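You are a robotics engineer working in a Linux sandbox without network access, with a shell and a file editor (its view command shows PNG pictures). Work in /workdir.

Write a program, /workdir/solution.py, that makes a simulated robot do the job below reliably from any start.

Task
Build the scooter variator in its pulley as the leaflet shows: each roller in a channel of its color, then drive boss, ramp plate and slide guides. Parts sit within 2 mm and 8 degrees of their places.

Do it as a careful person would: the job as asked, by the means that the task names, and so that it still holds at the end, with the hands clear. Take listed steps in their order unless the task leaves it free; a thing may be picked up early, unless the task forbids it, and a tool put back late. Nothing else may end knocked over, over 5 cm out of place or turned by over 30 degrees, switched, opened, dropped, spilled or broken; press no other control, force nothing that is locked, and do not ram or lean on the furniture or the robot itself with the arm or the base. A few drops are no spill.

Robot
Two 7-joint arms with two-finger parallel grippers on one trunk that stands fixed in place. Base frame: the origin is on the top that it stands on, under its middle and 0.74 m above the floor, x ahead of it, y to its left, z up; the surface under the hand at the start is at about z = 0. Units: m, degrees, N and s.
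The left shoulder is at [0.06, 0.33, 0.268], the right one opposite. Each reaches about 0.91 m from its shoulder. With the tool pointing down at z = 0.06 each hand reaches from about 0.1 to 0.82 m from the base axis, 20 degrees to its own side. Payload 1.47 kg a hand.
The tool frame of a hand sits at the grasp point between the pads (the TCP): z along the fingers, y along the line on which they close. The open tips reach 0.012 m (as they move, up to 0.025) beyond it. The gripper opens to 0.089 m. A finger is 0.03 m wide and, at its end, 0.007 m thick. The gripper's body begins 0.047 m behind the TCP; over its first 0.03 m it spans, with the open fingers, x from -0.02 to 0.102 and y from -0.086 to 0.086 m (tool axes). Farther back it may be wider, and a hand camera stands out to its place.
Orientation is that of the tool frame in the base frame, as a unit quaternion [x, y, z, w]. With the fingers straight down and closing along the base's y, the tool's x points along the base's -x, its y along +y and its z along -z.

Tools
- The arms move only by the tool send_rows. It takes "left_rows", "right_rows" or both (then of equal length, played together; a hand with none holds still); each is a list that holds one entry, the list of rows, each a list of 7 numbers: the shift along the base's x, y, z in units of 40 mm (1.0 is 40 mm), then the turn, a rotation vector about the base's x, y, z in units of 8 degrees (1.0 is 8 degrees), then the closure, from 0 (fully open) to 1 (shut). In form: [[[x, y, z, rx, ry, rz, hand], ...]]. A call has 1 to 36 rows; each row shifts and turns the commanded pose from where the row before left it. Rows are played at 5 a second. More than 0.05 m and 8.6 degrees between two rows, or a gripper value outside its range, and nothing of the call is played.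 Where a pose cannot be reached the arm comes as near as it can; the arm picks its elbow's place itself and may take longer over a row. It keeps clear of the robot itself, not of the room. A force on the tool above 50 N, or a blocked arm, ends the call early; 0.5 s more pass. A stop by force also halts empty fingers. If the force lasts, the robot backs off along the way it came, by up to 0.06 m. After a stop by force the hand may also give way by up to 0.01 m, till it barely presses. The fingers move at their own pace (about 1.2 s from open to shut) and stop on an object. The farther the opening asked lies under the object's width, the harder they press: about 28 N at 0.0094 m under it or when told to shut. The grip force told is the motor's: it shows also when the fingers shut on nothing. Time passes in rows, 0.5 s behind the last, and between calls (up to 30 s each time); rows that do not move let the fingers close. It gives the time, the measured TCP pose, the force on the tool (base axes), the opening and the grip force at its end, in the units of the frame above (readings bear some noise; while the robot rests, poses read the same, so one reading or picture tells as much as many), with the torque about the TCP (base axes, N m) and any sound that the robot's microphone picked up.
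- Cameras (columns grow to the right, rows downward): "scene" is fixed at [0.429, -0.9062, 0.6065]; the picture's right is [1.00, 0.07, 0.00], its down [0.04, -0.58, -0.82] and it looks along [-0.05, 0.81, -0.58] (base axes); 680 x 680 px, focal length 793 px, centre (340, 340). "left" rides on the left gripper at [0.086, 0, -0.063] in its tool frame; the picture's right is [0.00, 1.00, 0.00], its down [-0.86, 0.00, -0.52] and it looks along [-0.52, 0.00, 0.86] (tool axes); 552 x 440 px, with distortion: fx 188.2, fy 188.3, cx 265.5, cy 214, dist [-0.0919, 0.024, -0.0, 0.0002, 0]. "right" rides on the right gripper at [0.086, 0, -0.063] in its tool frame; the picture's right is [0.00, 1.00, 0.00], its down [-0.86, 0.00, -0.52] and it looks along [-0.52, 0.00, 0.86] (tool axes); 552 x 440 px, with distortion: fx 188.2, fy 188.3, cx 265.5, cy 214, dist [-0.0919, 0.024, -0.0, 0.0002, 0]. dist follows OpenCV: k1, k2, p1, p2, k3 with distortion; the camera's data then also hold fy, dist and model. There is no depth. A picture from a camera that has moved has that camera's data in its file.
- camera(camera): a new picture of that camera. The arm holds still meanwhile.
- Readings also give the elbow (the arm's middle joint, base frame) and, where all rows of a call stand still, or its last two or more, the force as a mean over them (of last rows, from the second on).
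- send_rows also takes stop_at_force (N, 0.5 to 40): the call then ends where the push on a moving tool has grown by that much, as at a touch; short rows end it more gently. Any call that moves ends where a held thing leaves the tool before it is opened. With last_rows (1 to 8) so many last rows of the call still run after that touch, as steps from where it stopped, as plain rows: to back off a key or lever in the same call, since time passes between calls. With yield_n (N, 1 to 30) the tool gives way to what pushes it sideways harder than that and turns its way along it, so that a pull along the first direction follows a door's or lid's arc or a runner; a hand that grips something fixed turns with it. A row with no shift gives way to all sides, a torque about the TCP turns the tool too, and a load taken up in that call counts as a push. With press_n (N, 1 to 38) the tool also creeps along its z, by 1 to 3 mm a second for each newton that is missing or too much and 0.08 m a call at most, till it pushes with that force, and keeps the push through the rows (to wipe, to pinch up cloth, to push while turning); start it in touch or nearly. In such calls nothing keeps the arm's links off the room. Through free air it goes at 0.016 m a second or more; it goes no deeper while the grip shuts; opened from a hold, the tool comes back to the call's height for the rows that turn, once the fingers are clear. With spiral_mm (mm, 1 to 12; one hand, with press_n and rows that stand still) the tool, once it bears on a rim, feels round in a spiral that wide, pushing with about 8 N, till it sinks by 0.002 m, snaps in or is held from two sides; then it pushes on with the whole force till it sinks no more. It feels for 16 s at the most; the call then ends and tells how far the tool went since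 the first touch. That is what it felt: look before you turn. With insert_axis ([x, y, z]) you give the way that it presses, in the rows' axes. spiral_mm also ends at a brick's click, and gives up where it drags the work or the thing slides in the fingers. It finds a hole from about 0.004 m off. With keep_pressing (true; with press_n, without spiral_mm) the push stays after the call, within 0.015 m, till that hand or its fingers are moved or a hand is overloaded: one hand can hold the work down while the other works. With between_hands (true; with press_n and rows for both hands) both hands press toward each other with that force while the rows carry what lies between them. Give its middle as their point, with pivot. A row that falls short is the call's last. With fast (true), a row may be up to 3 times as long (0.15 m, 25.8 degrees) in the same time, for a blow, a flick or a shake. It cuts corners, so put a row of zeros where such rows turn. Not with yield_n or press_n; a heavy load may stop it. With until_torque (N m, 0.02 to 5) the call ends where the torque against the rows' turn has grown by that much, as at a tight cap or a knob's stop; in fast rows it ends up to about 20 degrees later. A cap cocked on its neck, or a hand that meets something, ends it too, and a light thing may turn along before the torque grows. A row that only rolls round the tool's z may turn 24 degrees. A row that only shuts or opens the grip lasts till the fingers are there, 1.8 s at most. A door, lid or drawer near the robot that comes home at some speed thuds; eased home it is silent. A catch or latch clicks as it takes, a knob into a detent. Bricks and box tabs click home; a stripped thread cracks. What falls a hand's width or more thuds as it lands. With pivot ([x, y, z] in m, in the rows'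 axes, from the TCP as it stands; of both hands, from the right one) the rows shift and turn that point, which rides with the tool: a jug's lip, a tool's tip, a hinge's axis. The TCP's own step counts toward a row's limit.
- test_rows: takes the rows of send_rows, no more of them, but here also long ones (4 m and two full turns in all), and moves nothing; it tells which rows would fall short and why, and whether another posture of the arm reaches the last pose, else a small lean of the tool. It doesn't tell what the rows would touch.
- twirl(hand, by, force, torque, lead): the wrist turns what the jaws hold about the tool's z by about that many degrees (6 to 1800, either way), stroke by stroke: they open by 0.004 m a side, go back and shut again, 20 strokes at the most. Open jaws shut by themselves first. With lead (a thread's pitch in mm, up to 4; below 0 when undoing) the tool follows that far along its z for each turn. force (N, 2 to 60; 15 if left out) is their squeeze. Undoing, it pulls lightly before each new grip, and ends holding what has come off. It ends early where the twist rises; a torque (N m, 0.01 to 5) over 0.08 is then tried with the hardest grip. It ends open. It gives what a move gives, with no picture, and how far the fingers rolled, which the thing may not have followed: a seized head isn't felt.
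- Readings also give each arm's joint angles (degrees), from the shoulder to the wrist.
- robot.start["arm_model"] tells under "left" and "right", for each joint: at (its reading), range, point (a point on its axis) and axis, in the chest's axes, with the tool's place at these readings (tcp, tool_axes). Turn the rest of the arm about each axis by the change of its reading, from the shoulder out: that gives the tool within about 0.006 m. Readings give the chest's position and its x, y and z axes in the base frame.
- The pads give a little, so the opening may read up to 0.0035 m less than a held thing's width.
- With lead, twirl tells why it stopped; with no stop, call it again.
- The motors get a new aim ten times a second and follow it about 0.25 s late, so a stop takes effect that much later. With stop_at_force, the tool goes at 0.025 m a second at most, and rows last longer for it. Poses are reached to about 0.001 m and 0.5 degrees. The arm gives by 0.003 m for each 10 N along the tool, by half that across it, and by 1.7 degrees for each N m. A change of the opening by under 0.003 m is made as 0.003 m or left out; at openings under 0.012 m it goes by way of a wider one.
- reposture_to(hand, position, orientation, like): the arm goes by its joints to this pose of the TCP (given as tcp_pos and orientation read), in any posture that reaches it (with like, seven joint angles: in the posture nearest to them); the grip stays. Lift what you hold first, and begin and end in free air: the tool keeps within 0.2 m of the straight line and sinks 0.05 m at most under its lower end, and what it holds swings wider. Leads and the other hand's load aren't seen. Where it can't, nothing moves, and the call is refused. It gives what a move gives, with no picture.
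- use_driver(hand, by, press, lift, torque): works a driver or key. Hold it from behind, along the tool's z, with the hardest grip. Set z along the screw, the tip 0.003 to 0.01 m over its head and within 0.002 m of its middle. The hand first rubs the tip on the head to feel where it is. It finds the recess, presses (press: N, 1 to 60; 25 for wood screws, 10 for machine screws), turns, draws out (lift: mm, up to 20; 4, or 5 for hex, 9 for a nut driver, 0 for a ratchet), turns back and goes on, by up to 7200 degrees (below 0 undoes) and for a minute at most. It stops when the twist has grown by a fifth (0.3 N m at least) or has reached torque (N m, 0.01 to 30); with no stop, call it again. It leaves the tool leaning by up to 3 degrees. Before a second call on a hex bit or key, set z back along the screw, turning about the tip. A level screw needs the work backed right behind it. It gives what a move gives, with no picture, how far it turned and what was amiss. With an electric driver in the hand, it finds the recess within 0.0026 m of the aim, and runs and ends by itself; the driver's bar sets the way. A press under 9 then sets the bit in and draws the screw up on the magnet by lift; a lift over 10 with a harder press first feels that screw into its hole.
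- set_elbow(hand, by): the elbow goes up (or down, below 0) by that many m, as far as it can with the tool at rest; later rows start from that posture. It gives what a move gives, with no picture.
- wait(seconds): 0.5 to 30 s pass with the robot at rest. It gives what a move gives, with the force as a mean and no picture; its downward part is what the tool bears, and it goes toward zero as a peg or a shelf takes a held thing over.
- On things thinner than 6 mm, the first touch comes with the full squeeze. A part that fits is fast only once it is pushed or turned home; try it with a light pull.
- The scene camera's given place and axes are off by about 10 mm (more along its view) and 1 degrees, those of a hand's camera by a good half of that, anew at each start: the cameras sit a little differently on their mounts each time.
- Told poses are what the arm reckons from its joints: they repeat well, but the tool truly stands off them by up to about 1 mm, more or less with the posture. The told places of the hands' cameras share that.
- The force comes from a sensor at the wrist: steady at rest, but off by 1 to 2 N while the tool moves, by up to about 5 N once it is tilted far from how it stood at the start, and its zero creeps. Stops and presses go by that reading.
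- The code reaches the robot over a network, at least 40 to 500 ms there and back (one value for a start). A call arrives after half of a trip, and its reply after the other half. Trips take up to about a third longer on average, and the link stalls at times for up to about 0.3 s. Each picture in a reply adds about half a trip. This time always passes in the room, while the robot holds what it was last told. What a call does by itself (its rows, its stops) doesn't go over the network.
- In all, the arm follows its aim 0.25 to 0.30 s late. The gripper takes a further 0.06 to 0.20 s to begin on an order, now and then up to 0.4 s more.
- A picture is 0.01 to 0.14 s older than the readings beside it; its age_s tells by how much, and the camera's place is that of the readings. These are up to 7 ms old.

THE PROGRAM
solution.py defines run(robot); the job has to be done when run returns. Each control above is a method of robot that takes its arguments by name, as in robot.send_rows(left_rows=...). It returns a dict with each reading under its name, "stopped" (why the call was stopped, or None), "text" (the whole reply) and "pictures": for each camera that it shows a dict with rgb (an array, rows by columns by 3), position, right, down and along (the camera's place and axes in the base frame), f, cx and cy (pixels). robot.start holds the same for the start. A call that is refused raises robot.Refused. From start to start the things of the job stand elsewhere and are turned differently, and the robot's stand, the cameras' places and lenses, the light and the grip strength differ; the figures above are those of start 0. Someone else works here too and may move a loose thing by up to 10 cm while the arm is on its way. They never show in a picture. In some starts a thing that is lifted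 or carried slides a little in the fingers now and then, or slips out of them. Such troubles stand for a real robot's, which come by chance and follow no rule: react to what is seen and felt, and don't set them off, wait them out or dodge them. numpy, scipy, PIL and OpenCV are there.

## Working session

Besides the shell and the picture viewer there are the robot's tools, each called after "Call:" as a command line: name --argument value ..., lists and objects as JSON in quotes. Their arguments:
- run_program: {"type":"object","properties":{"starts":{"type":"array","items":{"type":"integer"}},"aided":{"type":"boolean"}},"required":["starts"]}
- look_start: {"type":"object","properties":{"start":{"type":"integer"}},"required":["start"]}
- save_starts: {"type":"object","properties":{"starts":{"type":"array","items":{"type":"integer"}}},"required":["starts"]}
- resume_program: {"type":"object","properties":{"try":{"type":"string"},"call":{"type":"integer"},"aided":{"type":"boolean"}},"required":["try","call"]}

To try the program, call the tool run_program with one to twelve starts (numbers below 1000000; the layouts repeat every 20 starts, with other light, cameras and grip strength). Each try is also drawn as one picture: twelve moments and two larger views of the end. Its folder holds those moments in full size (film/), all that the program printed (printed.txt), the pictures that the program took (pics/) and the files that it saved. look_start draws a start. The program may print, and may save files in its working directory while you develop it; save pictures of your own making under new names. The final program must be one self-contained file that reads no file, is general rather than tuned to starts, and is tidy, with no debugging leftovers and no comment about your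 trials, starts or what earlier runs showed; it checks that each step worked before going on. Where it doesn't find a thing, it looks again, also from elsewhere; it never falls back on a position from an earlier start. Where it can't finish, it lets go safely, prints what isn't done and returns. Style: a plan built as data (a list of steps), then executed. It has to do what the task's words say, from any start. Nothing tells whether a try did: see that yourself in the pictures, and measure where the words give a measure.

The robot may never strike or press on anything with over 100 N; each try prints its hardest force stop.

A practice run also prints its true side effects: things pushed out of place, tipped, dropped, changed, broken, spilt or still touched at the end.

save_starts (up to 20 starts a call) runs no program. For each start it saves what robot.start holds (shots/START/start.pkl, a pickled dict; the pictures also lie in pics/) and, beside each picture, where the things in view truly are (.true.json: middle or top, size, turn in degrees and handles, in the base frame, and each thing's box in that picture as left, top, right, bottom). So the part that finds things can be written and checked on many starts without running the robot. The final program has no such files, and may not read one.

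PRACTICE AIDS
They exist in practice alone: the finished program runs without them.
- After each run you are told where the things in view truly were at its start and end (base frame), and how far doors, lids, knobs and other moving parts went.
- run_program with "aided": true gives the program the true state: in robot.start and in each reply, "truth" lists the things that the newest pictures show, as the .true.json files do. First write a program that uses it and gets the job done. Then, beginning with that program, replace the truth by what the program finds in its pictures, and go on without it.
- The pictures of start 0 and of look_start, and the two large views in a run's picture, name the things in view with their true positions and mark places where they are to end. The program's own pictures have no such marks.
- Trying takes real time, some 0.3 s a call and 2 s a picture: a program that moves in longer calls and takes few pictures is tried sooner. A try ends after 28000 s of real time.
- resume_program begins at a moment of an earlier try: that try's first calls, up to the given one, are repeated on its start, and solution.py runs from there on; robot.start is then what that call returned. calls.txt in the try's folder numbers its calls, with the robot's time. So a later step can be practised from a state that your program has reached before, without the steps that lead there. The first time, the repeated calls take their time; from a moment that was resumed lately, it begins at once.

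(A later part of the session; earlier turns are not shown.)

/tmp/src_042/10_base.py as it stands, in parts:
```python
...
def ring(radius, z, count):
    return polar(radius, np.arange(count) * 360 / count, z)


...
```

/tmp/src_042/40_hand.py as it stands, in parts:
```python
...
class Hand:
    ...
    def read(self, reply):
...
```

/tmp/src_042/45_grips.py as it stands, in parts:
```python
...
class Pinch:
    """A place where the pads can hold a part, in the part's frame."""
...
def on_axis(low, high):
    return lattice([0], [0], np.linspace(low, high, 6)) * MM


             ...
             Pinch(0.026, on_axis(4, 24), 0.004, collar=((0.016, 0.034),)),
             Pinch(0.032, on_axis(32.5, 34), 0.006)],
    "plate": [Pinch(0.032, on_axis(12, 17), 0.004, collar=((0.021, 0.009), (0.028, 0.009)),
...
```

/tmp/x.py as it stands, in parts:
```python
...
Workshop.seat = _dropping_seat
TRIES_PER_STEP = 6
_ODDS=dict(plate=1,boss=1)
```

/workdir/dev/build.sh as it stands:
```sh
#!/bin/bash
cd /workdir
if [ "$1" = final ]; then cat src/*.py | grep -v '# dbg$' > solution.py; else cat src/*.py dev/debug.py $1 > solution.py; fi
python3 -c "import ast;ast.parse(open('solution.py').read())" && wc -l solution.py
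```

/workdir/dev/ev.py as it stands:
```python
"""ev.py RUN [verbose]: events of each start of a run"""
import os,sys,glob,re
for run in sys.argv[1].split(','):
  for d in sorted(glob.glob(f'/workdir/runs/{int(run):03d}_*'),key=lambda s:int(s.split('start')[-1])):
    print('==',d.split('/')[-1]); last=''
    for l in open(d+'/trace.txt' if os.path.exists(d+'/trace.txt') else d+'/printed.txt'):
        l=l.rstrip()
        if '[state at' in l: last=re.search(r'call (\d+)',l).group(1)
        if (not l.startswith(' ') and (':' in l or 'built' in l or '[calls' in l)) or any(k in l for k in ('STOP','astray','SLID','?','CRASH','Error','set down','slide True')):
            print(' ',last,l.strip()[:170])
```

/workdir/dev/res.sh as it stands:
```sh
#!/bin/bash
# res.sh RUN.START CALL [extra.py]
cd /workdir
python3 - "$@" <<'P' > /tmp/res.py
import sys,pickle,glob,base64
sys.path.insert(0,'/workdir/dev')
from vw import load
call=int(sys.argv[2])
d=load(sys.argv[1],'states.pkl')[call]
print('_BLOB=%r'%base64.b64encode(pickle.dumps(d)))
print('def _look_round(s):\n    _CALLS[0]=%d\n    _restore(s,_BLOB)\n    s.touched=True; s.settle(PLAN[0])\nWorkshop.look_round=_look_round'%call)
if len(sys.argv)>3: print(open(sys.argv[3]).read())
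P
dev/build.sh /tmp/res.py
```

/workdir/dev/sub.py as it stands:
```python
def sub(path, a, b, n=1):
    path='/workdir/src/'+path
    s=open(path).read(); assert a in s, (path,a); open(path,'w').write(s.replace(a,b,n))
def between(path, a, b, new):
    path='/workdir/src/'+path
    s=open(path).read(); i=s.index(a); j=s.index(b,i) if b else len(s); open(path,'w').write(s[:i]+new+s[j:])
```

```bash
cd /workdir; python3 dev/ev.py 43 | grep -v "roller?" | cut -c1-150
```

```text
== 043_start21
  233 set down [  0.274   0.462   0.053 120.    -24.   ] [ 0.7  0.6 -0.3]
  263 TEST DROP? drive boss [ 2. 33.] 33.0
  263 drive boss: test drop
  263 boss on pulley? [-1.7 -4.8 36.7] [-15.  -3.] -45
  317 set down [  0.309   0.008   0.039 210.     54.   ] [-0.2  0.9 -0.8]
  390 boss? 0.07391304 0.7391304
  422 TEST DROP? ramp plate [ -9. -41.] 42.0
  422 LANDED? r 88 a -142 z 34 tilt 31 yaw 4
  422 ramp plate: test drop
  422 astray ramp plate [-45.8 -39.8  56. ]
  422 astray ramp plate [-47.7 -36.1  56. ]
  457 set down [  0.206  -0.069   0.038 330.     -6.   ] [-0.3  0.7 -0.7]
  526 slide True, again
  622 The variator is built.
  622 [calls 674]
== 043_start22
  211 [call 244 STOP] stopped in row 10 (left hand): the held thing left the tool; the commanded pose is now the measured one
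  211 yellow roller at 180 degrees: the yellow roller slipped out of the fingers
  321 TEST DROP? drive boss [ -5. -20.] 20.0
  321 LANDED? r 12 a 69 z 59 tilt 76 yaw 125
  321 drive boss: test drop
  321 boss on pulley? [ 4.6 10.1 58.8] [189.  66.] 56
  321 astray drive boss [ 4.6 10.1 58.8]
  321 boss on pulley? [ 3.7 10.6 59.8] [186.  69.] 55
  321 astray drive boss [ 3.7 10.6 59.8]
  403 set down [  0.437  -0.003   0.048 150.     48.   ] [ 0.4 -0.1  0.1]
  403 boss on pulley? [ 3.4 -4.2 36.8] [0. 3.] -44
  482 TEST DROP? ramp plate [  1. -29.] 29.0
  482 LANDED? r 89 a -139 z 34 tilt 30 yaw 119
  482 ramp plate: test drop
  482 astray ramp plate [-44.4 -44.5  56. ]
  482 astray ramp plate [-50.6 -47.3  56. ]
  517 set down [ 0.423  0.026  0.038 60.    42.   ] [ 0.7  0.2 -1.5]
  580 slide True, again
  677 The variator is built.
  677 [calls 734]
== 043_start27
  66 [call 84 STOP] stopped in row 5 (left hand): the held thing left the tool; the commanded pose is now the measured one
  66 red roller at 120 degrees: the red roller slipped out of the fingers
  246 TEST DROP? drive boss [-21. -29.] 36.0
  246 LANDED? r 94 a 113 z 16 tilt 84 yaw 133
  246 drive boss: test drop
  246 boss on pulley? [-3.1 -3.3 37.1] [0. 0.] -29
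  301 drive boss: the drive boss cannot be grasped
  408 drive boss: the drive boss cannot be grasped
  498 drive boss: the drive boss cannot be grasped
  588 drive boss: the drive boss cannot be grasped
  676 drive boss: the drive boss cannot be grasped
  676 Giving up: the drive boss has failed 6 times
  676 Not done: drive boss, ramp plate, slide guide at 30 degrees, slide guide at 150 degrees, slide guide at 270 degrees
  676 [calls 767]
== 043_start29
  60 [call 81 STOP] stopped in row 28 (left hand): the held thing left the tool; the commanded pose is now the measured one
  60 red roller at 120 degrees: the red roller slipped out of the fingers
  247 TEST DROP? drive boss [56. -5.] 56.0
  247 LANDED? r 145 a -111 z 16 tilt 84 yaw 146
  247 drive boss: test drop
  247 boss on pulley? [-2.9 -3.4 38.5] [-15.   0.] -31
  301 set down [  0.551   0.241   0.026 150.     54.   ] [ 0.1 -0.1  1.2]
  326 boss? 0.054545455 0.6545454
  359 TEST DROP? ramp plate [-9. -9.] 13.0
  359 LANDED? r 14 a 110 z 70 tilt 10 yaw 7
  359 ramp plate: test drop
  359 astray ramp plate [-2.   9.7 56. ]
  359 astray ramp plate [-2.1  8.4 56. ]
  400 set down [ 0.241  0.08   0.038 60.     0.   ] [ 0.1  0.1 -3.7]
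  537 astray slide guide [-39.8  23.   51.7]
  537 astray slide guide [-39.6  25.6  60. ]
  608 slide guide at 150 degrees: what seemed a slide guide does not look like one
  608 astray slide guide [-39.8  23.   51.7]
  608 astray slide guide [-39.5  25.6  60. ]
  640 set down [ 0.331  0.051  0.033 60.     0.   ] [ 0.1 -0.5 -1.4]
  716 set down [  0.152   0.109   0.03  330.      0.   ] [0.5 0.8 0.1]
  750 The variator is built.
  750 [calls 805]
== 043_start32
  234 TEST DROP? drive boss [-52.  17.] 55.0
  234 LANDED? r 33 a 120 z 59 tilt 74 yaw -136
  234 drive boss: test drop
  234 boss on pulley? [-16.5  29.3  53.4] [75. 76.] 94
  234 astray drive boss [-16.5  29.3  53.4]
  234 boss on pulley? [-15.7  28.8  54.5] [75. 76.] 89
  234 astray drive boss [-15.7  28.8  54.5]
  345 set down [  0.313  -0.039   0.046 180.     54.   ] [ 0.4  0.1 -0.7]
  345 boss on pulley? [-4.2 -3.3 36.4] [ 9. -3.] -37
  389 boss? 0.026785716 0.4464286
  422 TEST DROP? ramp plate [ 11. -43.] 45.0
  422 LANDED? r 92 a -126 z 34 tilt 28 yaw 112
  422 ramp plate: test drop
  422 astray ramp plate [-34.7 -57.4  56. ]
  422 astray ramp plate [-32.7 -52.8  56. ]
  459 set down [  0.451  -0.309   0.036 210.     -6.   ] [ 0.2  0.4 -1.6]
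  610 The variator is built.
  610 [calls 664]
== 043_start33
  211 [call 237 STOP] stopped in row 33 (left hand): the held thing left the tool; the commanded pose is now the measured one
  211 yellow roller at 300 degrees: the yellow roller slipped out of the fingers
  286 TEST DROP? drive boss [2. 0.] 2.0
  286 LANDED? r 10 a 133 z 64 tilt 33 yaw -108
  286 drive boss: test drop
  286 boss on pulley? [-16.5  15.2  61.8] [135.  33.] 36
  286 astray drive boss [-16.5  15.2  61.8]
  286 boss on pulley? [-17.2  14.   62.5] [135.  36.] 36
  286 astray drive boss [-17.2  14.   62.5]
  378 set down [  0.408  -0.43    0.049 180.     36.   ] [-0.9  0.8 -8.3]
  378 boss on pulley? [-2.1 -3.7 37. ] [12. -9.] -22
  426 set down [  0.374  -0.468   0.05  150.    -42.   ] [ 0.6 -0.1  4.3]
  452 [call 474 STOP] stopped in row 8 (right hand): the held thing left the tool; the commanded pose is now the measured one
  452 drive boss: the drive boss slipped out of the fingers
  452 boss on pulley? [-2.8 -4.9 38.3] [12. -6.] -24
  548 TEST DROP? ramp plate [ 45. -35.] 57.0
  548 LANDED? r 94 a -122 z 34 tilt 28 yaw -116
  548 ramp plate: test drop
  548 astray ramp plate [-36.6 -53.2  56. ]
  548 astray ramp plate [-40.4 -62.8  56. ]
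  584 set down [ 0.391 -0.484  0.039 90.    42.   ] [ 0.4  0.5 -1. ]
  584 boss? 0.08333333 0.7017544
  743 set down [  0.299  -0.492   0.029 150.      0.   ] [-0.6 -0.4 -0.1]
  768 The variator is built.
  768 [calls 824]
```

```bash
cd /workdir; awk '/state at call 505|state at call 537/,/state at call 716/' runs/043_start29/trace.txt | cut -c1-200 | head -120
```

```text
    [state at call 537, cpu 86]
    choices [(3.8, [0.48, 0.14], 'left', True), (3.7, [0.06, 0.12], 'right', True), (1.0, [0.48, 0.14], 'right', False)]
    [pic 96 examine]
    [pic 97 examine]
    hypotheses [(0, 0.103), (0, 0.104), (0, 0.178), (1, 0.163), (8, 0.223), (1, 0.208), (1, 0.163), (5, 0.245), (8, 0.224), (4, 0.242), (1, 0.276)]
    hovers [-0.7, -0.4, -1.3, 2.1, -1.4, 2.8, 2.0, -1.0, -1.2, -1.1, 1.4]
    tilted 3.2 0.094
    examined [473.4 137.2  10. ] 0.2 [473.4 137.5  -0.7] 32.5 up [0. 0. 1.] 0.103
    choices [(4.5, [0.48, 0.14], 'left', True), (1.0, [0.48, 0.14], 'left', False), (0.3, [0.48, 0.14], 'right', False)]
    [pic 98 pick]
    again [-0.2  0.1 -1. ] 0.049 grasp [213.   0.] 0.017 0.031
    gripped 0.0167 [-0.1 -0.5  0.1] [-0.4  0.9  1.3]
    [pic 99 seat_guide] held [0.6 0.7 0.2] tilt 0
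    pulley [-0.78 -0.5   0.18 -0.18] 28.0
    notch 19 -1.0
      on fin False [-1.4 -0.5  8. ] [-0.7 -0.1  1. ]
      against [ 0.6 -0.6  8. ] [-1.2 -0.2  0.8]
      foot in False [0.  0.2 4. ] [-1.8  1.7  1.9]
      home [0.2 0.  1.7] [-2.6  0.5  4.2]
    [pic 100 review] plate r1.0 z55 tilt0 yaw-1; guide r45.9 z59 tilt18 yaw0; guide r46.7 z56 tilt0 yaw0;
    pulley [ 0.18 -0.25 -0.45 -0.77] 57.0
    [pic 101 guide_sits]
    [pic 102 guide_sits]
    guide 30 [-0.2  0.4] [0.7]
    [pic 103 guide_sits]
    [pic 104 guide_sits]
    guide 150 [10.   1.4] [-2.9]
    astray slide guide [-39.8  23.   51.7]
    [pic 105 review] plate r1.0 z55 tilt0 yaw-1; guide r45.9 z59 tilt18 yaw0; guide r46.7 z56 tilt0 yaw0;
    pulley [ 0.09 -0.13  0.01  0.15] 57.0
    [pic 106 guide_sits]
    [pic 107 guide_sits]
    guide 30 [-0.3  0.7] [1.4]
    astray slide guide [-39.6  25.6  60. ]
slide guide at 150 degrees
    [state at call 608, cpu 91]
    [pic 108 examine]
    [pic 109 examine]
    hypotheses [(0, 0.736), (0, 0.621), (0, 0.758), (1, 0.74), (2, 0.65), (7, 0.692), (8, 0.76), (3, 0.7), (1, 0.64), (3, 0.679), (7, 0.691)]
    hovers [39.4, 39.7, 40.6, 44.6, 38.6, 40.1, 43.7, 39.0, 43.8, 38.3, 40.8]
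    tilted 9.2 0.647
    examined [341.  162.7  62.6] 0.1 [340.2 162.6  49.7] -109.0 up [0. 0. 1.] 0.621
slide guide at 150 degrees: what seemed a slide guide does not look like one
    [pic 110 review] plate r1.0 z55 tilt0 yaw-1; guide r45.9 z59 tilt18 yaw0; guide r46.7 z56 tilt0 yaw0;
    pulley [-0.41  0.01  0.   -0.07] 57.0
    [pic 111 guide_sits]
    [pic 112 guide_sits]
    guide 30 [-0.3  0.6] [0.4]
    [pic 113 guide_sits]
    [pic 114 guide_sits]
    guide 150 [-2.5  1.1] [-2.6]
    astray slide guide [-39.8  23.   51.7]
    [pic 115 review] plate r1.0 z55 tilt0 yaw-1; guide r45.9 z59 tilt18 yaw0; guide r46.7 z56 tilt0 yaw0;
    pulley [ 0.4   0.01  0.01 -0.07] 57.0
    [pic 116 guide_sits]
    [pic 117 guide_sits]
    guide 30 [-0.1  0.4] [0.7]
    astray slide guide [-39.5  25.6  60. ]
slide guide at 270 degrees
    [state at call 640, cpu 97]
    [pic 118 examine]
    [pic 119 examine]
    hypotheses [(0, 0.627), (0, 0.587), (0, 0.608), (7, 0.666), (3, 0.642), (1, 0.73), (2, 0.628), (7, 0.674), (1, 0.634), (2, 0.646), (3, 0.675)]
    hovers [38.8, 39.6, 39.5, 39.8, 39.2, 44.8, 38.1, 40.5, 43.7, 38.2, 38.7]
    tilted 7.0 0.606
    examined [341.  162.7  62.6] 0.4 [340.2 162.8  49.6] -108.9 up [0. 0. 1.] 0.587
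    stray grasp [-40.   26.5  83. ] [71.  0.] 0.017 0.031 524
    gripped 0.019 [ 0.4 -0.7 -0.4] [2.2 0.8 2.7]
    set down [ 0.331  0.051  0.033 60.     0.   ] [ 0.1 -0.5 -1.4]
    [pic 120 review] plate r1.4 z55 tilt0 yaw-2; guide r46.8 z56 tilt0 yaw-1;
    pulley [-0.49  0.04 -1.58  0.26] 57.0
    [pic 121 guide_sits]
    [pic 122 guide_sits]
    guide 30 [-0.1  0.5] [0.5]
slide guide at 270 degrees
    [state at call 671, cpu 104]
    choices [(4.7, [0.33, 0.05], 'left', True), (4.0, [0.33, 0.05], 'right', True), (3.0, [0.06, 0.12], 'right', True)]
    [pic 123 examine]
    [pic 124 examine]
    hypotheses [(0, 0.071), (0, 0.136), (0, 0.072), (1, 0.106), (1, 0.186), (5, 0.201), (8, 0.2), (1, 0.106), (5, 0.222), (3, 0.195), (4, 0.21)]
    hovers [-1.5, -2.3, -1.5, 2.2, 1.9, -2.4, -0.8, 2.0, -2.3, -1.0, -2.1]
    tilted 1.0 0.07
    examined [334.1  51.    9. ] 0.6 [333.8  51.2  -1.5] -120.1 up [0. 0. 1.] 0.071
    choices [(4.6, [0.33, 0.05], 'left', True), (3.4, [0.33, 0.05], 'right', True), (1.0, [0.33, 0.05], 'left', False)]
    [pic 125 pick]
    again [0.  0.1 0.4] 0.065 grasp [60.  0.] 0.017 0.031
    gripped 0.0173 [ 0.7  0.7 -0.6] [-0.1  0.6  0.8]
    [pic 126 seat_guide] held [-1.4 -0.4 -0.2] tilt 1
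    pulley [-0.01  0.03  0.04  0.37] 27.0
    notch 28 -0.43
      on fin False [-1.6 -0.8  8.4] [0.1 0.8 0.9]
      against [2.4 0.1 7.7] [-0.8  1.1  0.5]
      foot in False [ 2.1 -0.2  3.6] [-0.8  0.6  1.2]
      home [ 1.9 -0.4  0.4] [0.1 0.7 1.1]
    [pic 127 review] plate r1.4 z55 tilt0 yaw-1; guide r47.3 z56 tilt0 yaw-1; guide r46.8 z56 tilt0 yaw0;
    pulley [ 0.41  0.17  0.04 -0.57] 59.0
    [pic 128 guide_sits]
    [pic 129 guide_sits]
    guide 30 [-0.   0.4] [0.9]
    [pic 130 guide_sits]
    [pic 131 guide_sits]
    guide 270 [ 0.3 -0. ] [1.2]
slide guide at 150 degrees
    [state at call 716, cpu 108]
```

```bash
cd /workdir; python3 - <<'E'
exec(open('/workdir/dev/sub.py').read())
sub('45_grips.py','''             Pinch(0.032, on_axis(32.5, 34), 0.006)],''','''             Pinch(0.032, on_axis(32.5, 34), 0.006),
             Pinch(0.050, ring(0.008, 0.025, 24), 0.004, (0, 0, 1), cost=2)],''')
E
dev/res.sh 43.27 301
```

```text
2096 solution.py
```

Call:
resume_program --try "043_start27" --call 301 --aided true

```text
start 27: the program ran to its end; ended at 1122 s after 440 calls; force stops 0; side effects: none; picture: runs/044_start27/film.png
truly, at the start (base frame, m): red roller middle [0.46, 0.454, 0.02], turned -103.0 degrees; yellow roller middle [0.448, 0.403, 0.02], turned -103.0 degrees; red roller middle [0.436, 0.353, 0.02], turned -103.0 degrees; yellow roller middle [0.512, 0.441, 0.02], turned -103.0 degrees; red roller middle [0.5, 0.391, 0.02], turned -103.0 degrees; yellow roller middle [0.488, 0.34, 0.02], turned -103.0 degrees; drive boss middle [0.115, -0.122, 0.025], turned -38.0 degrees; ramp plate middle [0.29, 0.049, 0.01], turned 109.0 degrees; slide guide middle [0.169, -0.053, 0.008], turned 8.0 degrees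; slide guide middle [0.165, 0.142, 0.008], turned 131.0 degrees; slide guide middle [0.164, 0.19, 0.008], turned -104.0 degrees; leaflet middle [0.491, -0.054, 0.133], turned -133.0 degrees; variator pulley middle [0.357, 0.209, 0.035], turned -135.0 degrees; roller rest middle [0.474, 0.396, 0.007], turned -103.0 degrees
truly, at the end (base frame, m): drive boss middle [0.358, 0.208, 0.041], turned 61.0 degrees; ramp plate middle [0.357, 0.208, 0.055], turned 107.0 degrees; slide guide middle [0.323, 0.24, 0.056], turned 136.0 degrees; slide guide middle [0.347, 0.163, 0.056], turned -103.0 degrees; slide guide middle [0.402, 0.221, 0.056], turned 16.0 degrees; variator pulley middle [0.357, 0.208, 0.035], turned -133.0 degrees; roller rest middle [0.474, 0.396, 0.007], turned -103.0 degrees; leaflet middle [0.491, -0.054, 0.133], turned -133.0 degrees
The variator is built.
```

```bash
cd /workdir; python3 dev/ev.py 44 | cut -c1-150; grep -n "gripped\|grasp\|choices" runs/044_start27/trace.txt | head; cat dev/x_drop2.py > /tmp/x.py; echo '_ODDS=dict(guide=0.8,boss=1,roller=0.25)' >> /tmp/x.py; sed -i 's/TRIES_PER_STEP = 6/TRIES_PER_STEP = 8/' /tmp/x.py; dev/build.sh /tmp/x.py
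```

```text
== 044_start27
  305 set down [  0.21    0.126   0.037 180.      0.   ] [ 0.5 -0.3  5.9]
  434 drive boss: the drive boss is not where it was seen
  437 set down [  0.24    0.156   0.045 270.     54.   ] [-0.3  0.8  0.9]
  616 set down [  0.18    0.085   0.032 240.    -12.   ] [ 0.1  0.1 -0.1]
  643 [call 663 STOP] stopped in row 25 (right hand): the held thing left the tool; the commanded pose is now the measured one
  643 slide guide at 270 degrees: the slide guide slipped out of the fingers
  684 The variator is built.
  684 [calls 741]
5:    choices []
25:    choices [(0.9, [0.29, 0.14], 'right', True), (0.3, [0.29, 0.14], 'left', True), (-3.2, [0.29, 0.14], 'right', False)]
32:    choices [(-7.3, [0.28, 0.16], 'right', False), (-7.9, [0.28, 0.16], 'left', False)]
34:    again [0.1 0.  0.7] 0.121 grasp [220.  12.] 0.05 0.064
35:    gripped 0.0504 [ 0.8 -0.2 -0.3] [-0.2  0.5 -0.3]
39:    choices [(5.1, [0.21, 0.14], 'right', True), (4.3, [0.21, 0.14], 'left', True), (1.0, [0.21, 0.14], 'right', False)]
44:    choices [(4.1, [0.08, 0.09], 'right', True), (3.4, [0.08, 0.09], 'left', True), (-0.0, [0.08, 0.09], 'right', False)]
51:    choices [(-0.9, [0.06, 0.09], 'right', False), (-3.2, [0.06, 0.09], 'left', False)]
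53:    again [1.  0.9 0.4] 0.261 grasp [313. -22.] 0.032 0.046
54:    gripped 0.0308 [0.1 0.  0.3] [ 0.3  0.5 -0.1]
2118 solution.py
```

Call:
run_program --starts '[40,41,42,43,44,45,46,47]' --aided true

```text
start 40: the program ran to its end; ended at 713 s after 480 calls; force stops 0; side effects: none; picture: runs/045_start40/film.png
truly, at the start (base frame, m): red roller middle [0.218, 0.021, 0.02], turned -48.0 degrees; yellow roller middle [0.253, -0.018, 0.02], turned -48.0 degrees; red roller middle [0.288, -0.056, 0.02], turned -48.0 degrees; yellow roller middle [0.258, 0.057, 0.02], turned -48.0 degrees; red roller middle [0.293, 0.019, 0.02], turned -48.0 degrees; yellow roller middle [0.328, -0.02, 0.02], turned -48.0 degrees; drive boss middle [0.48, -0.143, 0.025], turned 144.0 degrees; ramp plate middle [0.562, -0.293, 0.01], turned -159.0 degrees; slide guide middle [0.22, -0.14, 0.008], turned 153.0 degrees; slide guide middle [0.261, -0.301, 0.008], turned 139.0 degrees; slide guide middle [0.463, -0.434, 0.008], turned -175.0 degrees; leaflet middle [0.622, -0.009, 0.133], turned -44.0 degrees; variator pulley middle [0.357, -0.209, 0.035], turned -45.0 degrees; roller rest middle [0.273, 0.0, 0.007], turned -48.0 degrees
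truly, at the end (base frame, m): red roller middle [0.377, -0.229, 0.036], turned -46.0 degrees; yellow roller middle [0.349, -0.236, 0.036], turned -106.0 degrees; red roller middle [0.364, -0.18, 0.036], turned -105.0 degrees; yellow roller middle [0.336, -0.188, 0.036], turned -45.0 degrees; red roller middle [0.329, -0.216, 0.036], turned -165.0 degrees; yellow roller middle [0.59, -0.251, 0.018], turned 44.0 degrees; drive boss middle [0.48, -0.143, 0.025], turned 144.0 degrees; ramp plate middle [0.562, -0.293, 0.01], turned -159.0 degrees; slide guide middle [0.22, -0.14, 0.008], turned 153.0 degrees; slide guide middle [0.261, -0.301, 0.008], turned 139.0 degrees; leaflet middle [0.622, -0.009, 0.133], turned -44.0 degrees; variator pulley middle [0.356, -0.208, 0.035], turned -45.0 degrees; roller rest middle [0.273, 0.0, 0.007], turned -48.0 degrees
Not done: yellow roller at 300 degrees, drive boss, ramp plate, slide guide at 30 degrees, slide guide at 150 degrees, slide guide at 270 degrees

start 41: the program ran to its end; ended at 1484 s after 1019 calls; force stops 0; side effects: none; picture: runs/045_start41/film.png
truly, at the start (base frame, m): red roller middle [0.284, 0.388, 0.02], turned -81.0 degrees; yellow roller middle [0.293, 0.336, 0.02], turned -81.0 degrees; red roller middle [0.301, 0.285, 0.02], turned -81.0 degrees; yellow roller middle [0.337, 0.396, 0.02], turned -81.0 degrees; red roller middle [0.346, 0.345, 0.02], turned -81.0 degrees; yellow roller middle [0.354, 0.294, 0.02], turned -81.0 degrees; drive boss middle [0.194, 0.342, 0.025], turned 83.0 degrees; ramp plate middle [0.201, -0.089, 0.01], turned -13.0 degrees; slide guide middle [0.332, -0.052, 0.008], turned -63.0 degrees; slide guide middle [0.311, -0.246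, 0.008], turned 101.0 degrees; leaflet middle [0.578, 0.161, 0.133], turned -101.0 degrees; variator pulley middle [0.255, 0.15, 0.035], turned -90.0 degrees; roller rest middle [0.319, 0.34, 0.007], turned -81.0 degrees
truly, at the end (base frame, m): drive boss middle [0.255, 0.15, 0.041], turned 40.0 degrees; ramp plate middle [0.255, 0.15, 0.055], turned 25.0 degrees; slide guide middle [0.281, 0.187, 0.056], turned 55.0 degrees; slide guide middle [0.209, 0.154, 0.056], turned 175.0 degrees; slide guide middle [0.274, 0.109, 0.056], turned -65.0 degrees; variator pulley middle [0.255, 0.15, 0.035], turned -95.0 degrees; roller rest middle [0.319, 0.34, 0.007], turned -81.0 degrees; leaflet middle [0.578, 0.161, 0.133], turned -101.0 degrees
The variator is built.

start 42: the program ran to its end; ended at 1128 s after 823 calls; force stops 0; side effects: none; picture: runs/045_start42/film.png
truly, at the start (base frame, m): red roller middle [0.21, 0.414, 0.02], turned -79.0 degrees; yellow roller middle [0.22, 0.363, 0.02], turned -79.0 degrees; red roller middle [0.23, 0.312, 0.02], turned -79.0 degrees; yellow roller middle [0.263, 0.424, 0.02], turned -79.0 degrees; red roller middle [0.273, 0.373, 0.02], turned -79.0 degrees; yellow roller middle [0.283, 0.322, 0.02], turned -79.0 degrees; drive boss middle [0.23, -0.156, 0.025], turned 84.0 degrees; ramp plate middle [0.312, -0.039, 0.01], turned 153.0 degrees; slide guide middle [0.179, 0.133, 0.008], turned 66.0 degrees; slide guide middle [0.199, 0.043, 0.008], turned -18.0 degrees; slide guide middle [0.278, -0.251, 0.008], turned 161.0 degrees; variator pulley middle [0.305, 0.15, 0.035], turned -90.0 degrees; leaflet middle [0.596, 0.228, 0.133], turned -75.0 degrees
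truly, at the end (base frame, m): drive boss middle [0.305, 0.151, 0.041], turned 108.0 degrees; ramp plate middle [0.305, 0.15, 0.055], turned 152.0 degrees; slide guide middle [0.259, 0.148, 0.056], turned -177.0 degrees; slide guide middle [0.33, 0.111, 0.056], turned -58.0 degrees; slide guide middle [0.327, 0.19, 0.056], turned 63.0 degrees; variator pulley middle [0.305, 0.15, 0.035], turned -87.0 degrees; leaflet middle [0.596, 0.228, 0.133], turned -75.0 degrees; roller rest middle [0.247, 0.367, 0.007], turned -79.0 degrees
The variator is built.

start 43: the program ran to its end; ended at 1045 s after 645 calls; force stops 0; side effects: none; picture: runs/045_start43/film.png
truly, at the start (base frame, m): red roller middle [0.301, 0.407, 0.02], turned -124.0 degrees; yellow roller middle [0.272, 0.364, 0.02], turned -124.0 degrees; red roller middle [0.242, 0.321, 0.02], turned -124.0 degrees; yellow roller middle [0.346, 0.376, 0.02], turned -124.0 degrees; red roller middle [0.316, 0.333, 0.02], turned -124.0 degrees; yellow roller middle [0.287, 0.29, 0.02], turned -124.0 degrees; drive boss middle [0.137, 0.172, 0.025], turned -111.0 degrees; ramp plate middle [0.293, -0.032, 0.01], turned 76.0 degrees; slide guide middle [0.198, -0.203, 0.008], turned 44.0 degrees; slide guide middle [0.273, -0.13, 0.008], turned -86.0 degrees; leaflet middle [0.561, 0.18, 0.133], turned -108.0 degrees; variator pulley middle [0.255, 0.15, 0.035], turned -90.0 degrees; roller rest middle [0.294, 0.348, 0.007], turned -124.0 degrees
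truly, at the end (base frame, m): red roller middle [0.335, -0.129, 0.008], turned 155.0 degrees; yellow roller middle [0.272, 0.364, 0.02], turned -124.0 degrees; red roller middle [0.228, 0.162, 0.036], turned 156.0 degrees; yellow roller middle [0.346, 0.376, 0.02], turned -124.0 degrees; red roller middle [0.278, 0.167, 0.036], turned -144.0 degrees; yellow roller middle [0.287, 0.29, 0.02], turned -124.0 degrees; drive boss middle [0.136, 0.172, 0.025], turned -110.0 degrees; ramp plate middle [0.293, -0.032, 0.01], turned 76.0 degrees; slide guide middle [0.198, -0.203, 0.008], turned 44.0 degrees; slide guide middle [0.273, -0.13, 0.008], turned -86.0 degrees; slide guide middle [0.149, 0.089, 0.008], turned 92.0 degrees; leaflet middle [0.561, 0.18, 0.133], turned -108.0 degrees; variator pulley middle [0.254, 0.15, 0.035], turned -84.0 degrees; roller rest middle [0.294, 0.348, 0.007], turned -124.0 degrees
Not done: red roller at 240 degrees, yellow roller at 60 degrees, yellow roller at 180 degrees, yellow roller at 300 degrees, drive boss, ramp plate, slide guide at 30 degrees, slide guide at 150 degrees, slide guide at 270 degrees

start 44: the program ran to its end; ended at 1222 s after 672 calls; force stops 0; side effects: none; picture: runs/045_start44/film.png
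truly, at the start (base frame, m): red roller middle [0.196, 0.397, 0.02], turned -73.0 degrees; yellow roller middle [0.211, 0.348, 0.02], turned -73.0 degrees; red roller middle [0.227, 0.298, 0.02], turned -73.0 degrees; yellow roller middle [0.247, 0.413, 0.02], turned -73.0 degrees; red roller middle [0.263, 0.364, 0.02], turned -73.0 degrees; yellow roller middle [0.278, 0.314, 0.02], turned -73.0 degrees; drive boss middle [0.215, -0.177, 0.025], turned 13.0 degrees; ramp plate middle [0.128, -0.044, 0.01], turned 108.0 degrees; slide guide middle [0.422, 0.237, 0.008], turned -110.0 degrees; slide guide middle [0.152, 0.111, 0.008], turned -99.0 degrees; slide guide middle [0.233, -0.003, 0.008], turned 24.0 degrees; leaflet middle [0.584, 0.168, 0.133], turned -97.0 degrees; variator pulley middle [0.255, 0.15, 0.035], turned -90.0 degrees
truly, at the end (base frame, m): red roller middle [0.228, 0.159, 0.036], turned 160.0 degrees; yellow roller middle [0.211, 0.348, 0.02], turned -73.0 degrees; red roller middle [0.26, 0.121, 0.036], turned -80.0 degrees; yellow roller middle [0.247, 0.413, 0.02], turned -73.0 degrees; red roller middle [0.276, 0.17, 0.041], turned -158.0 degrees; yellow roller middle [0.278, 0.314, 0.02], turned -73.0 degrees; drive boss middle [0.215, -0.177, 0.025], turned 13.0 degrees; ramp plate middle [0.128, -0.044, 0.01], turned 108.0 degrees; slide guide middle [0.422, 0.237, 0.008], turned -110.0 degrees; slide guide middle [0.152, 0.111, 0.008], turned -99.0 degrees; slide guide middle [0.233, -0.003, 0.008], turned 24.0 degrees; variator pulley middle [0.255, 0.149, 0.035], turned -80.0 degrees; leaflet middle [0.584, 0.168, 0.133], turned -97.0 degrees
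Not done: red roller at 0 degrees, yellow roller at 60 degrees, yellow roller at 180 degrees, yellow roller at 300 degrees, drive boss, ramp plate, slide guide at 30 degrees, slide guide at 150 degrees, slide guide at 270 degrees

start 45: the program ran to its end; ended at 1011 s after 508 calls; force stops 0; side effects: none; picture: runs/045_start45/film.png
truly, at the start (base frame, m): red roller middle [0.141, -0.056, 0.02], turned -41.0 degrees; yellow roller middle [0.18, -0.091, 0.02], turned -41.0 degrees; red roller middle [0.219, -0.125, 0.02], turned -41.0 degrees; yellow roller middle [0.177, -0.016, 0.02], turned -41.0 degrees; red roller middle [0.216, -0.05, 0.02], turned -41.0 degrees; yellow roller middle [0.254, -0.085, 0.02], turned -41.0 degrees; drive boss middle [0.275, -0.273, 0.025], turned 54.0 degrees; ramp plate middle [0.416, -0.412, 0.01], turned 43.0 degrees; slide guide middle [0.496, -0.246, 0.008], turned -96.0 degrees; slide guide middle [0.247, -0.173, 0.008], turned -42.0 degrees; slide guide middle [0.473, -0.198, 0.008], turned -79.0 degrees; leaflet middle [0.539, -0.024, 0.133], turned -38.0 degrees; variator pulley middle [0.357, -0.209, 0.035], turned -45.0 degrees; roller rest middle [0.198, -0.071, 0.007], turned -41.0 degrees
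truly, at the end (base frame, m): red roller middle [0.329, -0.217, 0.036], turned 18.0 degrees; yellow roller middle [0.18, -0.091, 0.02], turned -41.0 degrees; red roller middle [0.363, -0.18, 0.036], turned -103.0 degrees; yellow roller middle [0.177, -0.016, 0.02], turned -41.0 degrees; red roller middle [0.06, -0.256, 0.01], turned 78.0 degrees; yellow roller middle [0.254, -0.085, 0.02], turned -41.0 degrees; drive boss middle [0.275, -0.273, 0.025], turned 54.0 degrees; ramp plate middle [0.416, -0.412, 0.01], turned 43.0 degrees; slide guide middle [0.496, -0.246, 0.008], turned -96.0 degrees; slide guide middle [0.247, -0.173, 0.008], turned -42.0 degrees; slide guide middle [0.473, -0.198, 0.008], turned -79.0 degrees
Not done: red roller at 240 degrees, yellow roller at 60 degrees, yellow roller at 180 degrees, yellow roller at 300 degrees, drive boss, ramp plate, slide guide at 30 degrees, slide guide at 150 degrees, slide guide at 270 degrees

start 46: the program ran to its end; ended at 1208 s after 952 calls; force stops 0; side effects: none; picture: runs/045_start46/film.png
truly, at the start (base frame, m): red roller middle [0.225, 0.348, 0.02], turned -87.0 degrees; yellow roller middle [0.227, 0.296, 0.02], turned -87.0 degrees; red roller middle [0.23, 0.244, 0.02], turned -87.0 degrees; yellow roller middle [0.279, 0.351, 0.02], turned -87.0 degrees; red roller middle [0.281, 0.299, 0.02], turned -87.0 degrees; yellow roller middle [0.284, 0.247, 0.02], turned -87.0 degrees; drive boss middle [0.091, 0.163, 0.025], turned 152.0 degrees; ramp plate middle [0.27, -0.164, 0.01], turned 91.0 degrees; slide guide middle [0.316, -0.046, 0.008], turned 146.0 degrees; slide guide middle [0.342, 0.102, 0.008], turned -87.0 degrees; slide guide middle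 [0.098, 0.028, 0.008], turned -52.0 degrees; leaflet middle [0.528, 0.024, 0.133], turned -81.0 degrees; variator pulley middle [0.205, 0.1, 0.035], turned -90.0 degrees; roller rest middle [0.254, 0.297, 0.007], turned -87.0 degrees
truly, at the end (base frame, m): drive boss middle [0.206, 0.101, 0.041], turned -137.0 degrees; ramp plate middle [0.206, 0.1, 0.055], turned 150.0 degrees; slide guide middle [0.401, 0.152, 0.009], turned -42.0 degrees; slide guide middle [0.228, 0.14, 0.056], turned 61.0 degrees; slide guide middle [0.011, 0.091, 0.008], turned -6.0 degrees; variator pulley middle [0.206, 0.1, 0.035], turned -90.0 degrees; roller rest middle [0.254, 0.297, 0.007], turned -87.0 degrees
Not done: slide guide at 150 degrees, slide guide at 270 degrees

start 47: the program ran to its end; ended at 1196 s after 821 calls; force stops 0; side effects: none; picture: runs/045_start47/film.png
truly, at the start (base frame, m): red roller middle [0.46, 0.454, 0.02], turned -103.0 degrees; yellow roller middle [0.448, 0.403, 0.02], turned -103.0 degrees; red roller middle [0.436, 0.353, 0.02], turned -103.0 degrees; yellow roller middle [0.512, 0.441, 0.02], turned -103.0 degrees; red roller middle [0.5, 0.391, 0.02], turned -103.0 degrees; yellow roller middle [0.488, 0.34, 0.02], turned -103.0 degrees; drive boss middle [0.115, -0.122, 0.025], turned -38.0 degrees; ramp plate middle [0.29, 0.049, 0.01], turned 109.0 degrees; slide guide middle [0.169, -0.053, 0.008], turned 8.0 degrees; slide guide middle [0.165, 0.142, 0.008], turned 131.0 degrees; slide guide middle [0.164, 0.19, 0.008], turned -104.0 degrees; leaflet middle [0.489, -0.044, 0.133], turned -134.0 degrees; roller rest middle [0.474, 0.396, 0.007], turned -103.0 degrees; variator pulley middle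 [0.357, 0.209, 0.035], turned -135.0 degrees
truly, at the end (base frame, m): red roller middle [0.385, 0.2, 0.036], turned 165.0 degrees; yellow roller middle [0.33, 0.216, 0.036], turned 165.0 degrees; red roller middle [0.349, 0.236, 0.036], turned -75.0 degrees; yellow roller middle [0.365, 0.18, 0.036], turned -75.0 degrees; red roller middle [0.337, 0.187, 0.036], turned -134.0 degrees; yellow roller middle [0.378, 0.229, 0.036], turned -135.0 degrees; drive boss middle [0.31, 0.206, 0.055], turned 10.0 degrees; ramp plate middle [0.29, 0.049, 0.01], turned 109.0 degrees; slide guide middle [0.169, -0.053, 0.008], turned 8.0 degrees; slide guide middle [0.165, 0.142, 0.008], turned 131.0 degrees; slide guide middle [0.164, 0.19, 0.008], turned -104.0 degrees; leaflet middle [0.489, -0.044, 0.133], turned -134.0 degrees; variator pulley middle [0.357, 0.208, 0.035], turned -135.0 degrees; belt cleaner can middle [0.255, -0.467, 0.095], turned -121.0 degrees
Not done: drive boss, ramp plate, slide guide at 30 degrees, slide guide at 150 degrees, slide guide at 270 degrees
```

```bash
cd /workdir; python3 dev/ev.py 45 | grep -v "roller?\|test drop\|TEST" | cut -c1-140 | uniq -f1
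```

```text
== 045_start40
  189 LANDED? r 29 a -179 z 36 tilt 90 yaw 179
  189 LANDED? r 29 a 61 z 36 tilt 90 yaw -120
  189 LANDED? r 189 a -68 z 8 tilt 180 yaw 83
  220 set down [  0.666  -0.34    0.027 180.     54.   ] [ 0.7 -0.   0.6]
  245 set down [  0.638  -0.386   0.027 150.     54.   ] [ 0.6 -1.7  0.7]
  272 [call 292 STOP] stopped in row 13 (right hand): the held thing left the tool; the commanded pose is now the measured one
  272 yellow roller at 300 degrees: the yellow roller slipped out of the fingers
  302 yellow roller at 300 degrees: the yellow roller is not where it was seen
  411 Giving up: the yellow roller at 300 degrees has failed 8 times
  411 Not done: yellow roller at 300 degrees, drive boss, ramp plate, slide guide at 30 degrees, slide guide at 150 degrees, slide guide at 
  411 [calls 480]
== 045_start41
  101 LANDED? r 96 a 141 z 11 tilt 90 yaw -78
  101 LANDED? r 30 a 0 z 37 tilt 90 yaw -180
  405 set down [  0.274   0.462   0.053 120.    -24.   ] [ 0.3 -0.2 -0.3]
  435 LANDED? r 13 a -116 z 60 tilt 65 yaw -51
  435 boss on pulley? [ -5.9 -10.5  59. ] [-3. 60.] 51
  435 astray drive boss [ -5.9 -10.5  59. ]
  435 boss on pulley? [ -5.9 -12.7  58.8] [ 0. 73.] 54
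  435 astray drive boss [ -5.9 -12.7  58.8]
  518 set down [  0.257  -0.003   0.047 150.     48.   ] [0.4 0.2 1. ]
  518 boss on pulley? [-1.2 -5.  37. ] [-6. -3.] -38
  566 boss? 0.10357143 0.7892857
  599 [pic 102 seat_plate] held [-2.6  0.5  0.2] tilt 2 SLID
  636 LANDED? r 156 a 13 z 10 tilt 90 yaw 90
  668 set down [  0.399   0.36    0.027 150.     54.   ] [ 0.1 -0.   0.4]
  736 LANDED? r 46 a 30 z 56 tilt 0 yaw 30
  736 LANDED? r 151 a 170 z 8 tilt 0 yaw -37
  736 LANDED? r 113 a 152 z 8 tilt 90 yaw 38
  848 set down [ 0.196 -0.03   0.027 30.    54.   ] [-0.2  0.3  1.1]
  891 LANDED? r 47 a 29 z 57 tilt 0 yaw 29
  891 LANDED? r 45 a 149 z 57 tilt 0 yaw 149
  891 LANDED? r 96 a -157 z 9 tilt 90 yaw 95
  938 set down [ 0.194 -0.032  0.031 30.    54.   ] [ 0.3 -0.6  0.5]
  962 The variator is built.
  962 [calls 1019]
== 045_start42
  4 LANDED? r 179 a 85 z 20 tilt 90 yaw -109
  4 LANDED? r 159 a 23 z 10 tilt 90 yaw -19
  105 [call 125 STOP] stopped in row 28 (left hand): the held thing left the tool; the commanded pose is now the measured one
  105 red roller at 120 degrees: the red roller slipped out of the fingers
  135 [call 153 STOP] stopped in row 5 (left hand): the held thing left the tool; the commanded pose is now the measured one
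  135 red roller at 120 degrees: the red roller slipped out of the fingers
  313 yellow roller at 300 degrees: the yellow roller is not where it was seen
  354 LANDED? r 2 a 115 z 42 tilt 0 yaw 76
  354 boss on pulley? [ 0.8  3.1 40.9] [-9.  9.] 30
  354 boss? 0.05714286 0.5761905
  411 [call 431 STOP] stopped in row 5 (left hand): the held thing left the tool; the commanded pose is now the measured one
  411 ramp plate: the ramp plate slipped out of the fingers
  411 boss? 0.07619048 0.74285716
  472 LANDED? r 128 a 155 z 8 tilt 0 yaw 34
  472 LANDED? r 200 a 6 z 8 tilt 49 yaw 73
  594 set down [  0.376   0.279   0.027 120.     54.   ] [0.4 0.4 0.3]
  629 LANDED? r 47 a 150 z 57 tilt 0 yaw 151
  629 LANDED? r 154 a -94 z 9 tilt 90 yaw 100
  629 LANDED? r 45 a 31 z 57 tilt 0 yaw 31
  676 [call 695 STOP] stopped in row 11 (left hand): the held thing left the tool; the commanded pose is now the measured one
  676 slide guide at 270 degrees: the slide guide slipped out of the fingers
  718 set down [ 0.4   -0.023  0.027 60.    54.   ] [0.2 0.5 0.2]
  743 set down [ 0.371 -0.052  0.027 60.    54.   ] [-0.7  0.1  0.4]
  768 The variator is built.
  768 [calls 823]
== 045_start43
  70 LANDED? r 119 a 112 z 8 tilt 180 yaw 17
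  70 LANDED? r 171 a 61 z 20 tilt 90 yaw -157
  70 LANDED? r 30 a -1 z 36 tilt 90 yaw -180
  137 set down [  0.34   -0.13    0.027 180.     54.   ] [-0.5 -0.   0.6]
  199 red roller at 240 degrees: the red roller cannot be grasped
  239 red roller at 240 degrees: no red roller is in reach
  566 Giving up: the red roller at 240 degrees has failed 8 times
  566 Not done: red roller at 240 degrees, yellow roller at 60 degrees, yellow roller at 180 degrees, yellow roller at 300 degrees, drive bo
  566 [calls 645]
== 045_start44
  4 LANDED? r 150 a 70 z 20 tilt 90 yaw -103
  4 LANDED? r 35 a 0 z 41 tilt 137 yaw -174
  80 [pic 20 seat_straight] held [-0.3 -0.8 -4.1] tilt 88 SLID
  80 red roller at 0 degrees: the red roller does not go in
  80 set down [ 0.356  0.253  0.038 60.     0.   ] [ 0.5 -0.7 -4. ]
  143 [pic 26 seat_straight] held [ 1.9 -1.9 -0. ] tilt 89 SLID
  177 LANDED? r 29 a 120 z 36 tilt 90 yaw 119
  177 LANDED? r 27 a -61 z 42 tilt 83 yaw -146
  177 LANDED? r 29 a 2 z 41 tilt 137 yaw 174
  177 astray red roller [ 14.5 -25.1  41. ]
  177 astray red roller [ 14.6 -25.8  41. ]
  249 red roller at 240 degrees: the fingers missed the red roller
  249 astray red roller [ 13.7 -23.7  41. ]
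  249 astray red roller [30.4  1.6 41. ]
  249 astray red roller [ 14.2 -24.9  41. ]
  279 set down [  0.36   0.02   0.04 300.     0.  ] [-0.   0.2 -0.4]
  305 red roller at 0 degrees: the red roller does not go in
  305 set down [  0.36    0.26    0.036 150.      0.   ] [ 0.5  0.2 -0.3]
  363 red roller at 0 degrees: the red roller does not go in
  363 set down [  0.39    0.2     0.036 150.      0.   ] [ 0.3  0.7 -0.2]
  419 red roller at 0 degrees: the red roller does not go in
  419 set down [  0.36    0.26    0.035 150.      0.   ] [-0.1  0.5  0.1]
  508 red roller at 0 degrees: no red roller is in reach
  587 Giving up: the red roller at 0 degrees has failed 8 times
  587 Not done: red roller at 0 degrees, yellow roller at 60 degrees, yellow roller at 180 degrees, yellow roller at 300 degrees, drive boss
  587 [calls 672]
== 045_start45
  60 LANDED? r 29 a -1 z 36 tilt 90 yaw 179
  124 red roller at 240 degrees: the left hand finds no way
  419 Giving up: the red roller at 240 degrees has failed 8 times
  419 Not done: red roller at 240 degrees, yellow roller at 60 degrees, yellow roller at 180 degrees, yellow roller at 300 degrees, drive bo
  419 [calls 508]
== 045_start46
  80 LANDED? r 29 a 2 z 37 tilt 90 yaw -180
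  151 set down [  0.202  -0.065   0.041 330.    -36.   ] [ 0.1 -0.1 -0.8]
  188 LANDED? r 29 a 118 z 37 tilt 90 yaw -60
  188 LANDED? r 29 a 1 z 37 tilt 90 yaw 180
  188 LANDED? r 190 a -135 z 11 tilt 90 yaw 123
  319 LANDED? r 28 a 178 z 37 tilt 90 yaw 179
  319 LANDED? r 29 a 61 z 37 tilt 90 yaw -121
  393 set down [  0.185  -0.078   0.053 120.    -24.   ] [ 0.6 -1.1 -0.5]
  421 LANDED? r 14 a 69 z 60 tilt 67 yaw 178
  421 boss on pulley? [ 1.6 21.  54.1] [36. 51.] 64
  421 astray drive boss [ 1.6 21.  54.1]
  421 boss on pulley? [ 2.5 20.5 54.2] [39. 57.] 63
  421 astray drive boss [ 2.5 20.5 54.2]
  495 set down [  0.172  -0.088   0.05  120.     42.   ] [-0.1  0.  -7.1]
  495 boss on pulley? [-1.7 -4.8 38. ] [-15.  -3.] -24
  539 set down [  0.249  -0.084   0.048 120.    -36.   ] [ 0.3 -0.3 -0.5]
  629 LANDED? r 137 a -30 z 9 tilt 0 yaw -118
  629 LANDED? r 129 a -177 z 9 tilt 0 yaw -83
  702 set down [  0.188  -0.07    0.032 180.    -24.   ] [-0.4  0.  -0.3]
  726 LANDED? r 46 a 30 z 56 tilt 0 yaw 31
  726 LANDED? r 195 a 152 z 8 tilt 180 yaw -39
  766 slide guide at 150 degrees: the left hand finds no way
  845 slide guide at 270 degrees: the left hand finds no way
  845 Giving up: the work cannot be checked
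  845 Not done: slide guide at 150 degrees, slide guide at 270 degrees
  845 [calls 952]
== 045_start47
  215 drive boss: the drive boss has moved
  215 boss on pulley? [-2.3 -4.6 38.4] [3. 0.] -29
  290 LANDED? r 48 a 78 z 55 tilt 56 yaw -95
  290 boss on pulley? [-1.  -3.9 38.3] [6. 0.] -30
  350 drive boss: no drive boss is in reach
  747 Giving up: the drive boss has failed 8 times
  747 Not done: drive boss, ramp plate, slide guide at 30 degrees, slide guide at 150 degrees, slide guide at 270 degrees
  747 [calls 821]
```

```bash
cd /workdir; echo 40; awk '/state at call 272/,0' runs/045_start40/trace.txt | grep -v "hovers\|hypoth\|tilted" | cut -c1-180 | head -50; echo 43; awk '/state at call 137/,/state at call 3/' runs/045_start43/trace.txt | grep -v "hovers" | cut -c1-200 | head -50
```

```text
40
    [state at call 272, cpu 55]
    choices [(4.5, [0.66, -0.4], 'right', True), (1.0, [0.66, -0.4], 'right', False)]
    [pic 44 examine]
    [pic 45 examine]
    examined [ 655.9 -397.4   10.9] 0.1 [ 655.8 -397.7    8.4] 58.8 up [ 0. -1.  0.] 0.065
    choices [(4.4, [0.66, -0.4], 'right', True), (1.0, [0.66, -0.4], 'right', False)]
    [pic 46 pick]
    again [-0.1  0.   0.3] 0.077 grasp [239.   0.] 0.015 0.029
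    gripped 0.0151 [0.  0.7 0.2] [0.  0.5 0.4]
    [call 292 STOP] stopped in row 13 (right hand): the held thing left the tool; the commanded pose is now the measured one
yellow roller at 300 degrees: the yellow roller slipped out of the fingers
    [pic 47 free_hand]
    [pic 48 review]
    pulley [ 0.19  0.16  0.   -0.28] 122.0
yellow roller at 300 degrees
    [state at call 302, cpu 59]
    choices []
    [pic 49 search]
    [pic 50 search]
    [pic 51 search]
    [pic 52 search]
    choices [(3.0, [0.59, -0.25], 'right', True), (-0.6, [0.59, -0.25], 'left', True), (-1.1, [0.59, -0.25], 'right', False)]
    [pic 53 examine]
yellow roller at 300 degrees: the yellow roller is not where it was seen
yellow roller at 300 degrees
    [state at call 326, cpu 60]
    choices []
    [pic 54 search]
    [pic 55 search]
    [pic 56 search]
    [pic 57 search]
    choices [(0.5, [0.59, -0.25], 'right', True), (-0.6, [0.59, -0.25], 'left', True), (-1.1, [0.59, -0.25], 'right', False)]
    [pic 58 examine]
yellow roller at 300 degrees: the yellow roller is not where it was seen
yellow roller at 300 degrees
    [state at call 352, cpu 61]
    choices []
    [pic 59 search]
    [pic 60 search]
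    [pic 61 search]
    [pic 62 search]
    choices [(-0.6, [0.59, -0.25], 'left', True), (-1.1, [0.59, -0.25], 'right', False), (-2.0, [0.59, -0.25], 'right', True)]
    [pic 63 calibrate]
    [pic 64 calibrate]
    [pic 65 calibrate]
    [pic 66 calibrate]
    [pic 67 calibrate]
  calibrated left [ 0.3566 -0.2089 74.543   0.    ] [-0.0048  0.0023 -0.0018 -0.9192  1.1026  0.5951] 83.4 5
    [pic 68 examine]
yellow roller at 300 degrees: the yellow roller is not where it was seen
43
    [state at call 137, cpu 21]
    choices [(2.1, [0.17, 0.21], 'right', True), (1.2, [0.17, 0.21], 'left', True), (-1.6, [0.17, 0.21], 'right', False)]
    [pic 23 calibrate]
    [pic 24 calibrate]
    [pic 25 calibrate]
    [pic 26 calibrate]
    [pic 27 calibrate]
  calibrated right [ 0.2543  0.1503 35.9352 -0.    ] [-0.0019  0.0021 -0.0019 -0.422  -0.1251 -0.2049] 95.4 5
    [pic 28 examine]
    [pic 29 examine]
    hypotheses [(0, 0.588), (0, 0.594), (0, 0.59), (1, 0.143), (2, 0.668), (2, 0.608), (2, 0.659), (2, 0.659), (2, 0.607), (2, 0.604), (2, 0.67)]
    tilted 2.7 0.13
    examined [156.  219.8   3.7] 0.3 [157.  219.2  11.1] 0.0 up [0. 0. 1.] 0.143
    choices [(-1.5, [0.16, 0.22], 'right', False), (-2.1, [0.16, 0.22], 'left', False)]
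    [pic 30 pick]
    again [-0.1  0.  -1.5] 0.043 grasp [210. -22.] 0.02 0.034
    gripped 0.0199 [0.5 0.4 1.3] [-0.4  0.5  1.1]
    set down [  0.34   -0.13    0.027 180.     54.   ] [-0.5 -0.   0.6]
red roller at 240 degrees
    [state at call 199, cpu 28]
    choices [(4.4, [0.36, -0.13], 'right', True), (3.6, [0.36, -0.13], 'left', True), (0.5, [0.36, -0.13], 'right', False)]
    [pic 31 examine]
    [pic 32 examine]
    hypotheses [(0, 0.467), (0, 0.465), (0, 0.471), (1, 0.169), (2, 0.667), (2, 0.665), (2, 0.654), (2, 0.663), (2, 0.662), (2, 0.685), (2, 0.659)]
    tilted 2.6 0.16
    examined [ 333.6 -129.     3.9] 0.1 [ 336.2 -128.8   14. ] 0.0 up [0. 0. 1.] 0.169
    choices []
red roller at 240 degrees: the red roller cannot be grasped
red roller at 240 degrees
    [state at call 206, cpu 33]
    choices []
    [pic 33 search]
    [pic 34 search]
    [pic 35 search]
    [unreach] right [ 0.054  0.15   0.28  60.     0.   ] 5 right hand would fall short: row 2, 3, 4, 5 (row 2: the arm would meet the other arm; short by 0.043 m and 38.0 degrees; another posture of t
    [pic 36 search]
    choices [(2.1, [0.31, -0.12], 'right', True), (1.4, [0.31, -0.12], 'left', True), (-1.6, [0.31, -0.12], 'right', False)]
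    [pic 37 examine]
    [pic 38 examine]
    hypotheses [(0, 0.464), (0, 0.459), (0, 0.461), (1, 0.179), (2, 0.632), (2, 0.642), (2, 0.653), (2, 0.649), (2, 0.653), (2, 0.652), (2, 0.641)]
    tilted 3.1 0.159
    examined [ 335.9 -129.4    2.1] 0.5 [ 334.1 -128.2   11.1] 0.0 up [0. 0. 1.] 0.179
    choices []
red roller at 240 degrees: the red roller cannot be grasped
red roller at 240 degrees
    [state at call 239, cpu 42]
    choices []
    [pic 39 search]
    [pic 40 search]
    [pic 41 search]
```

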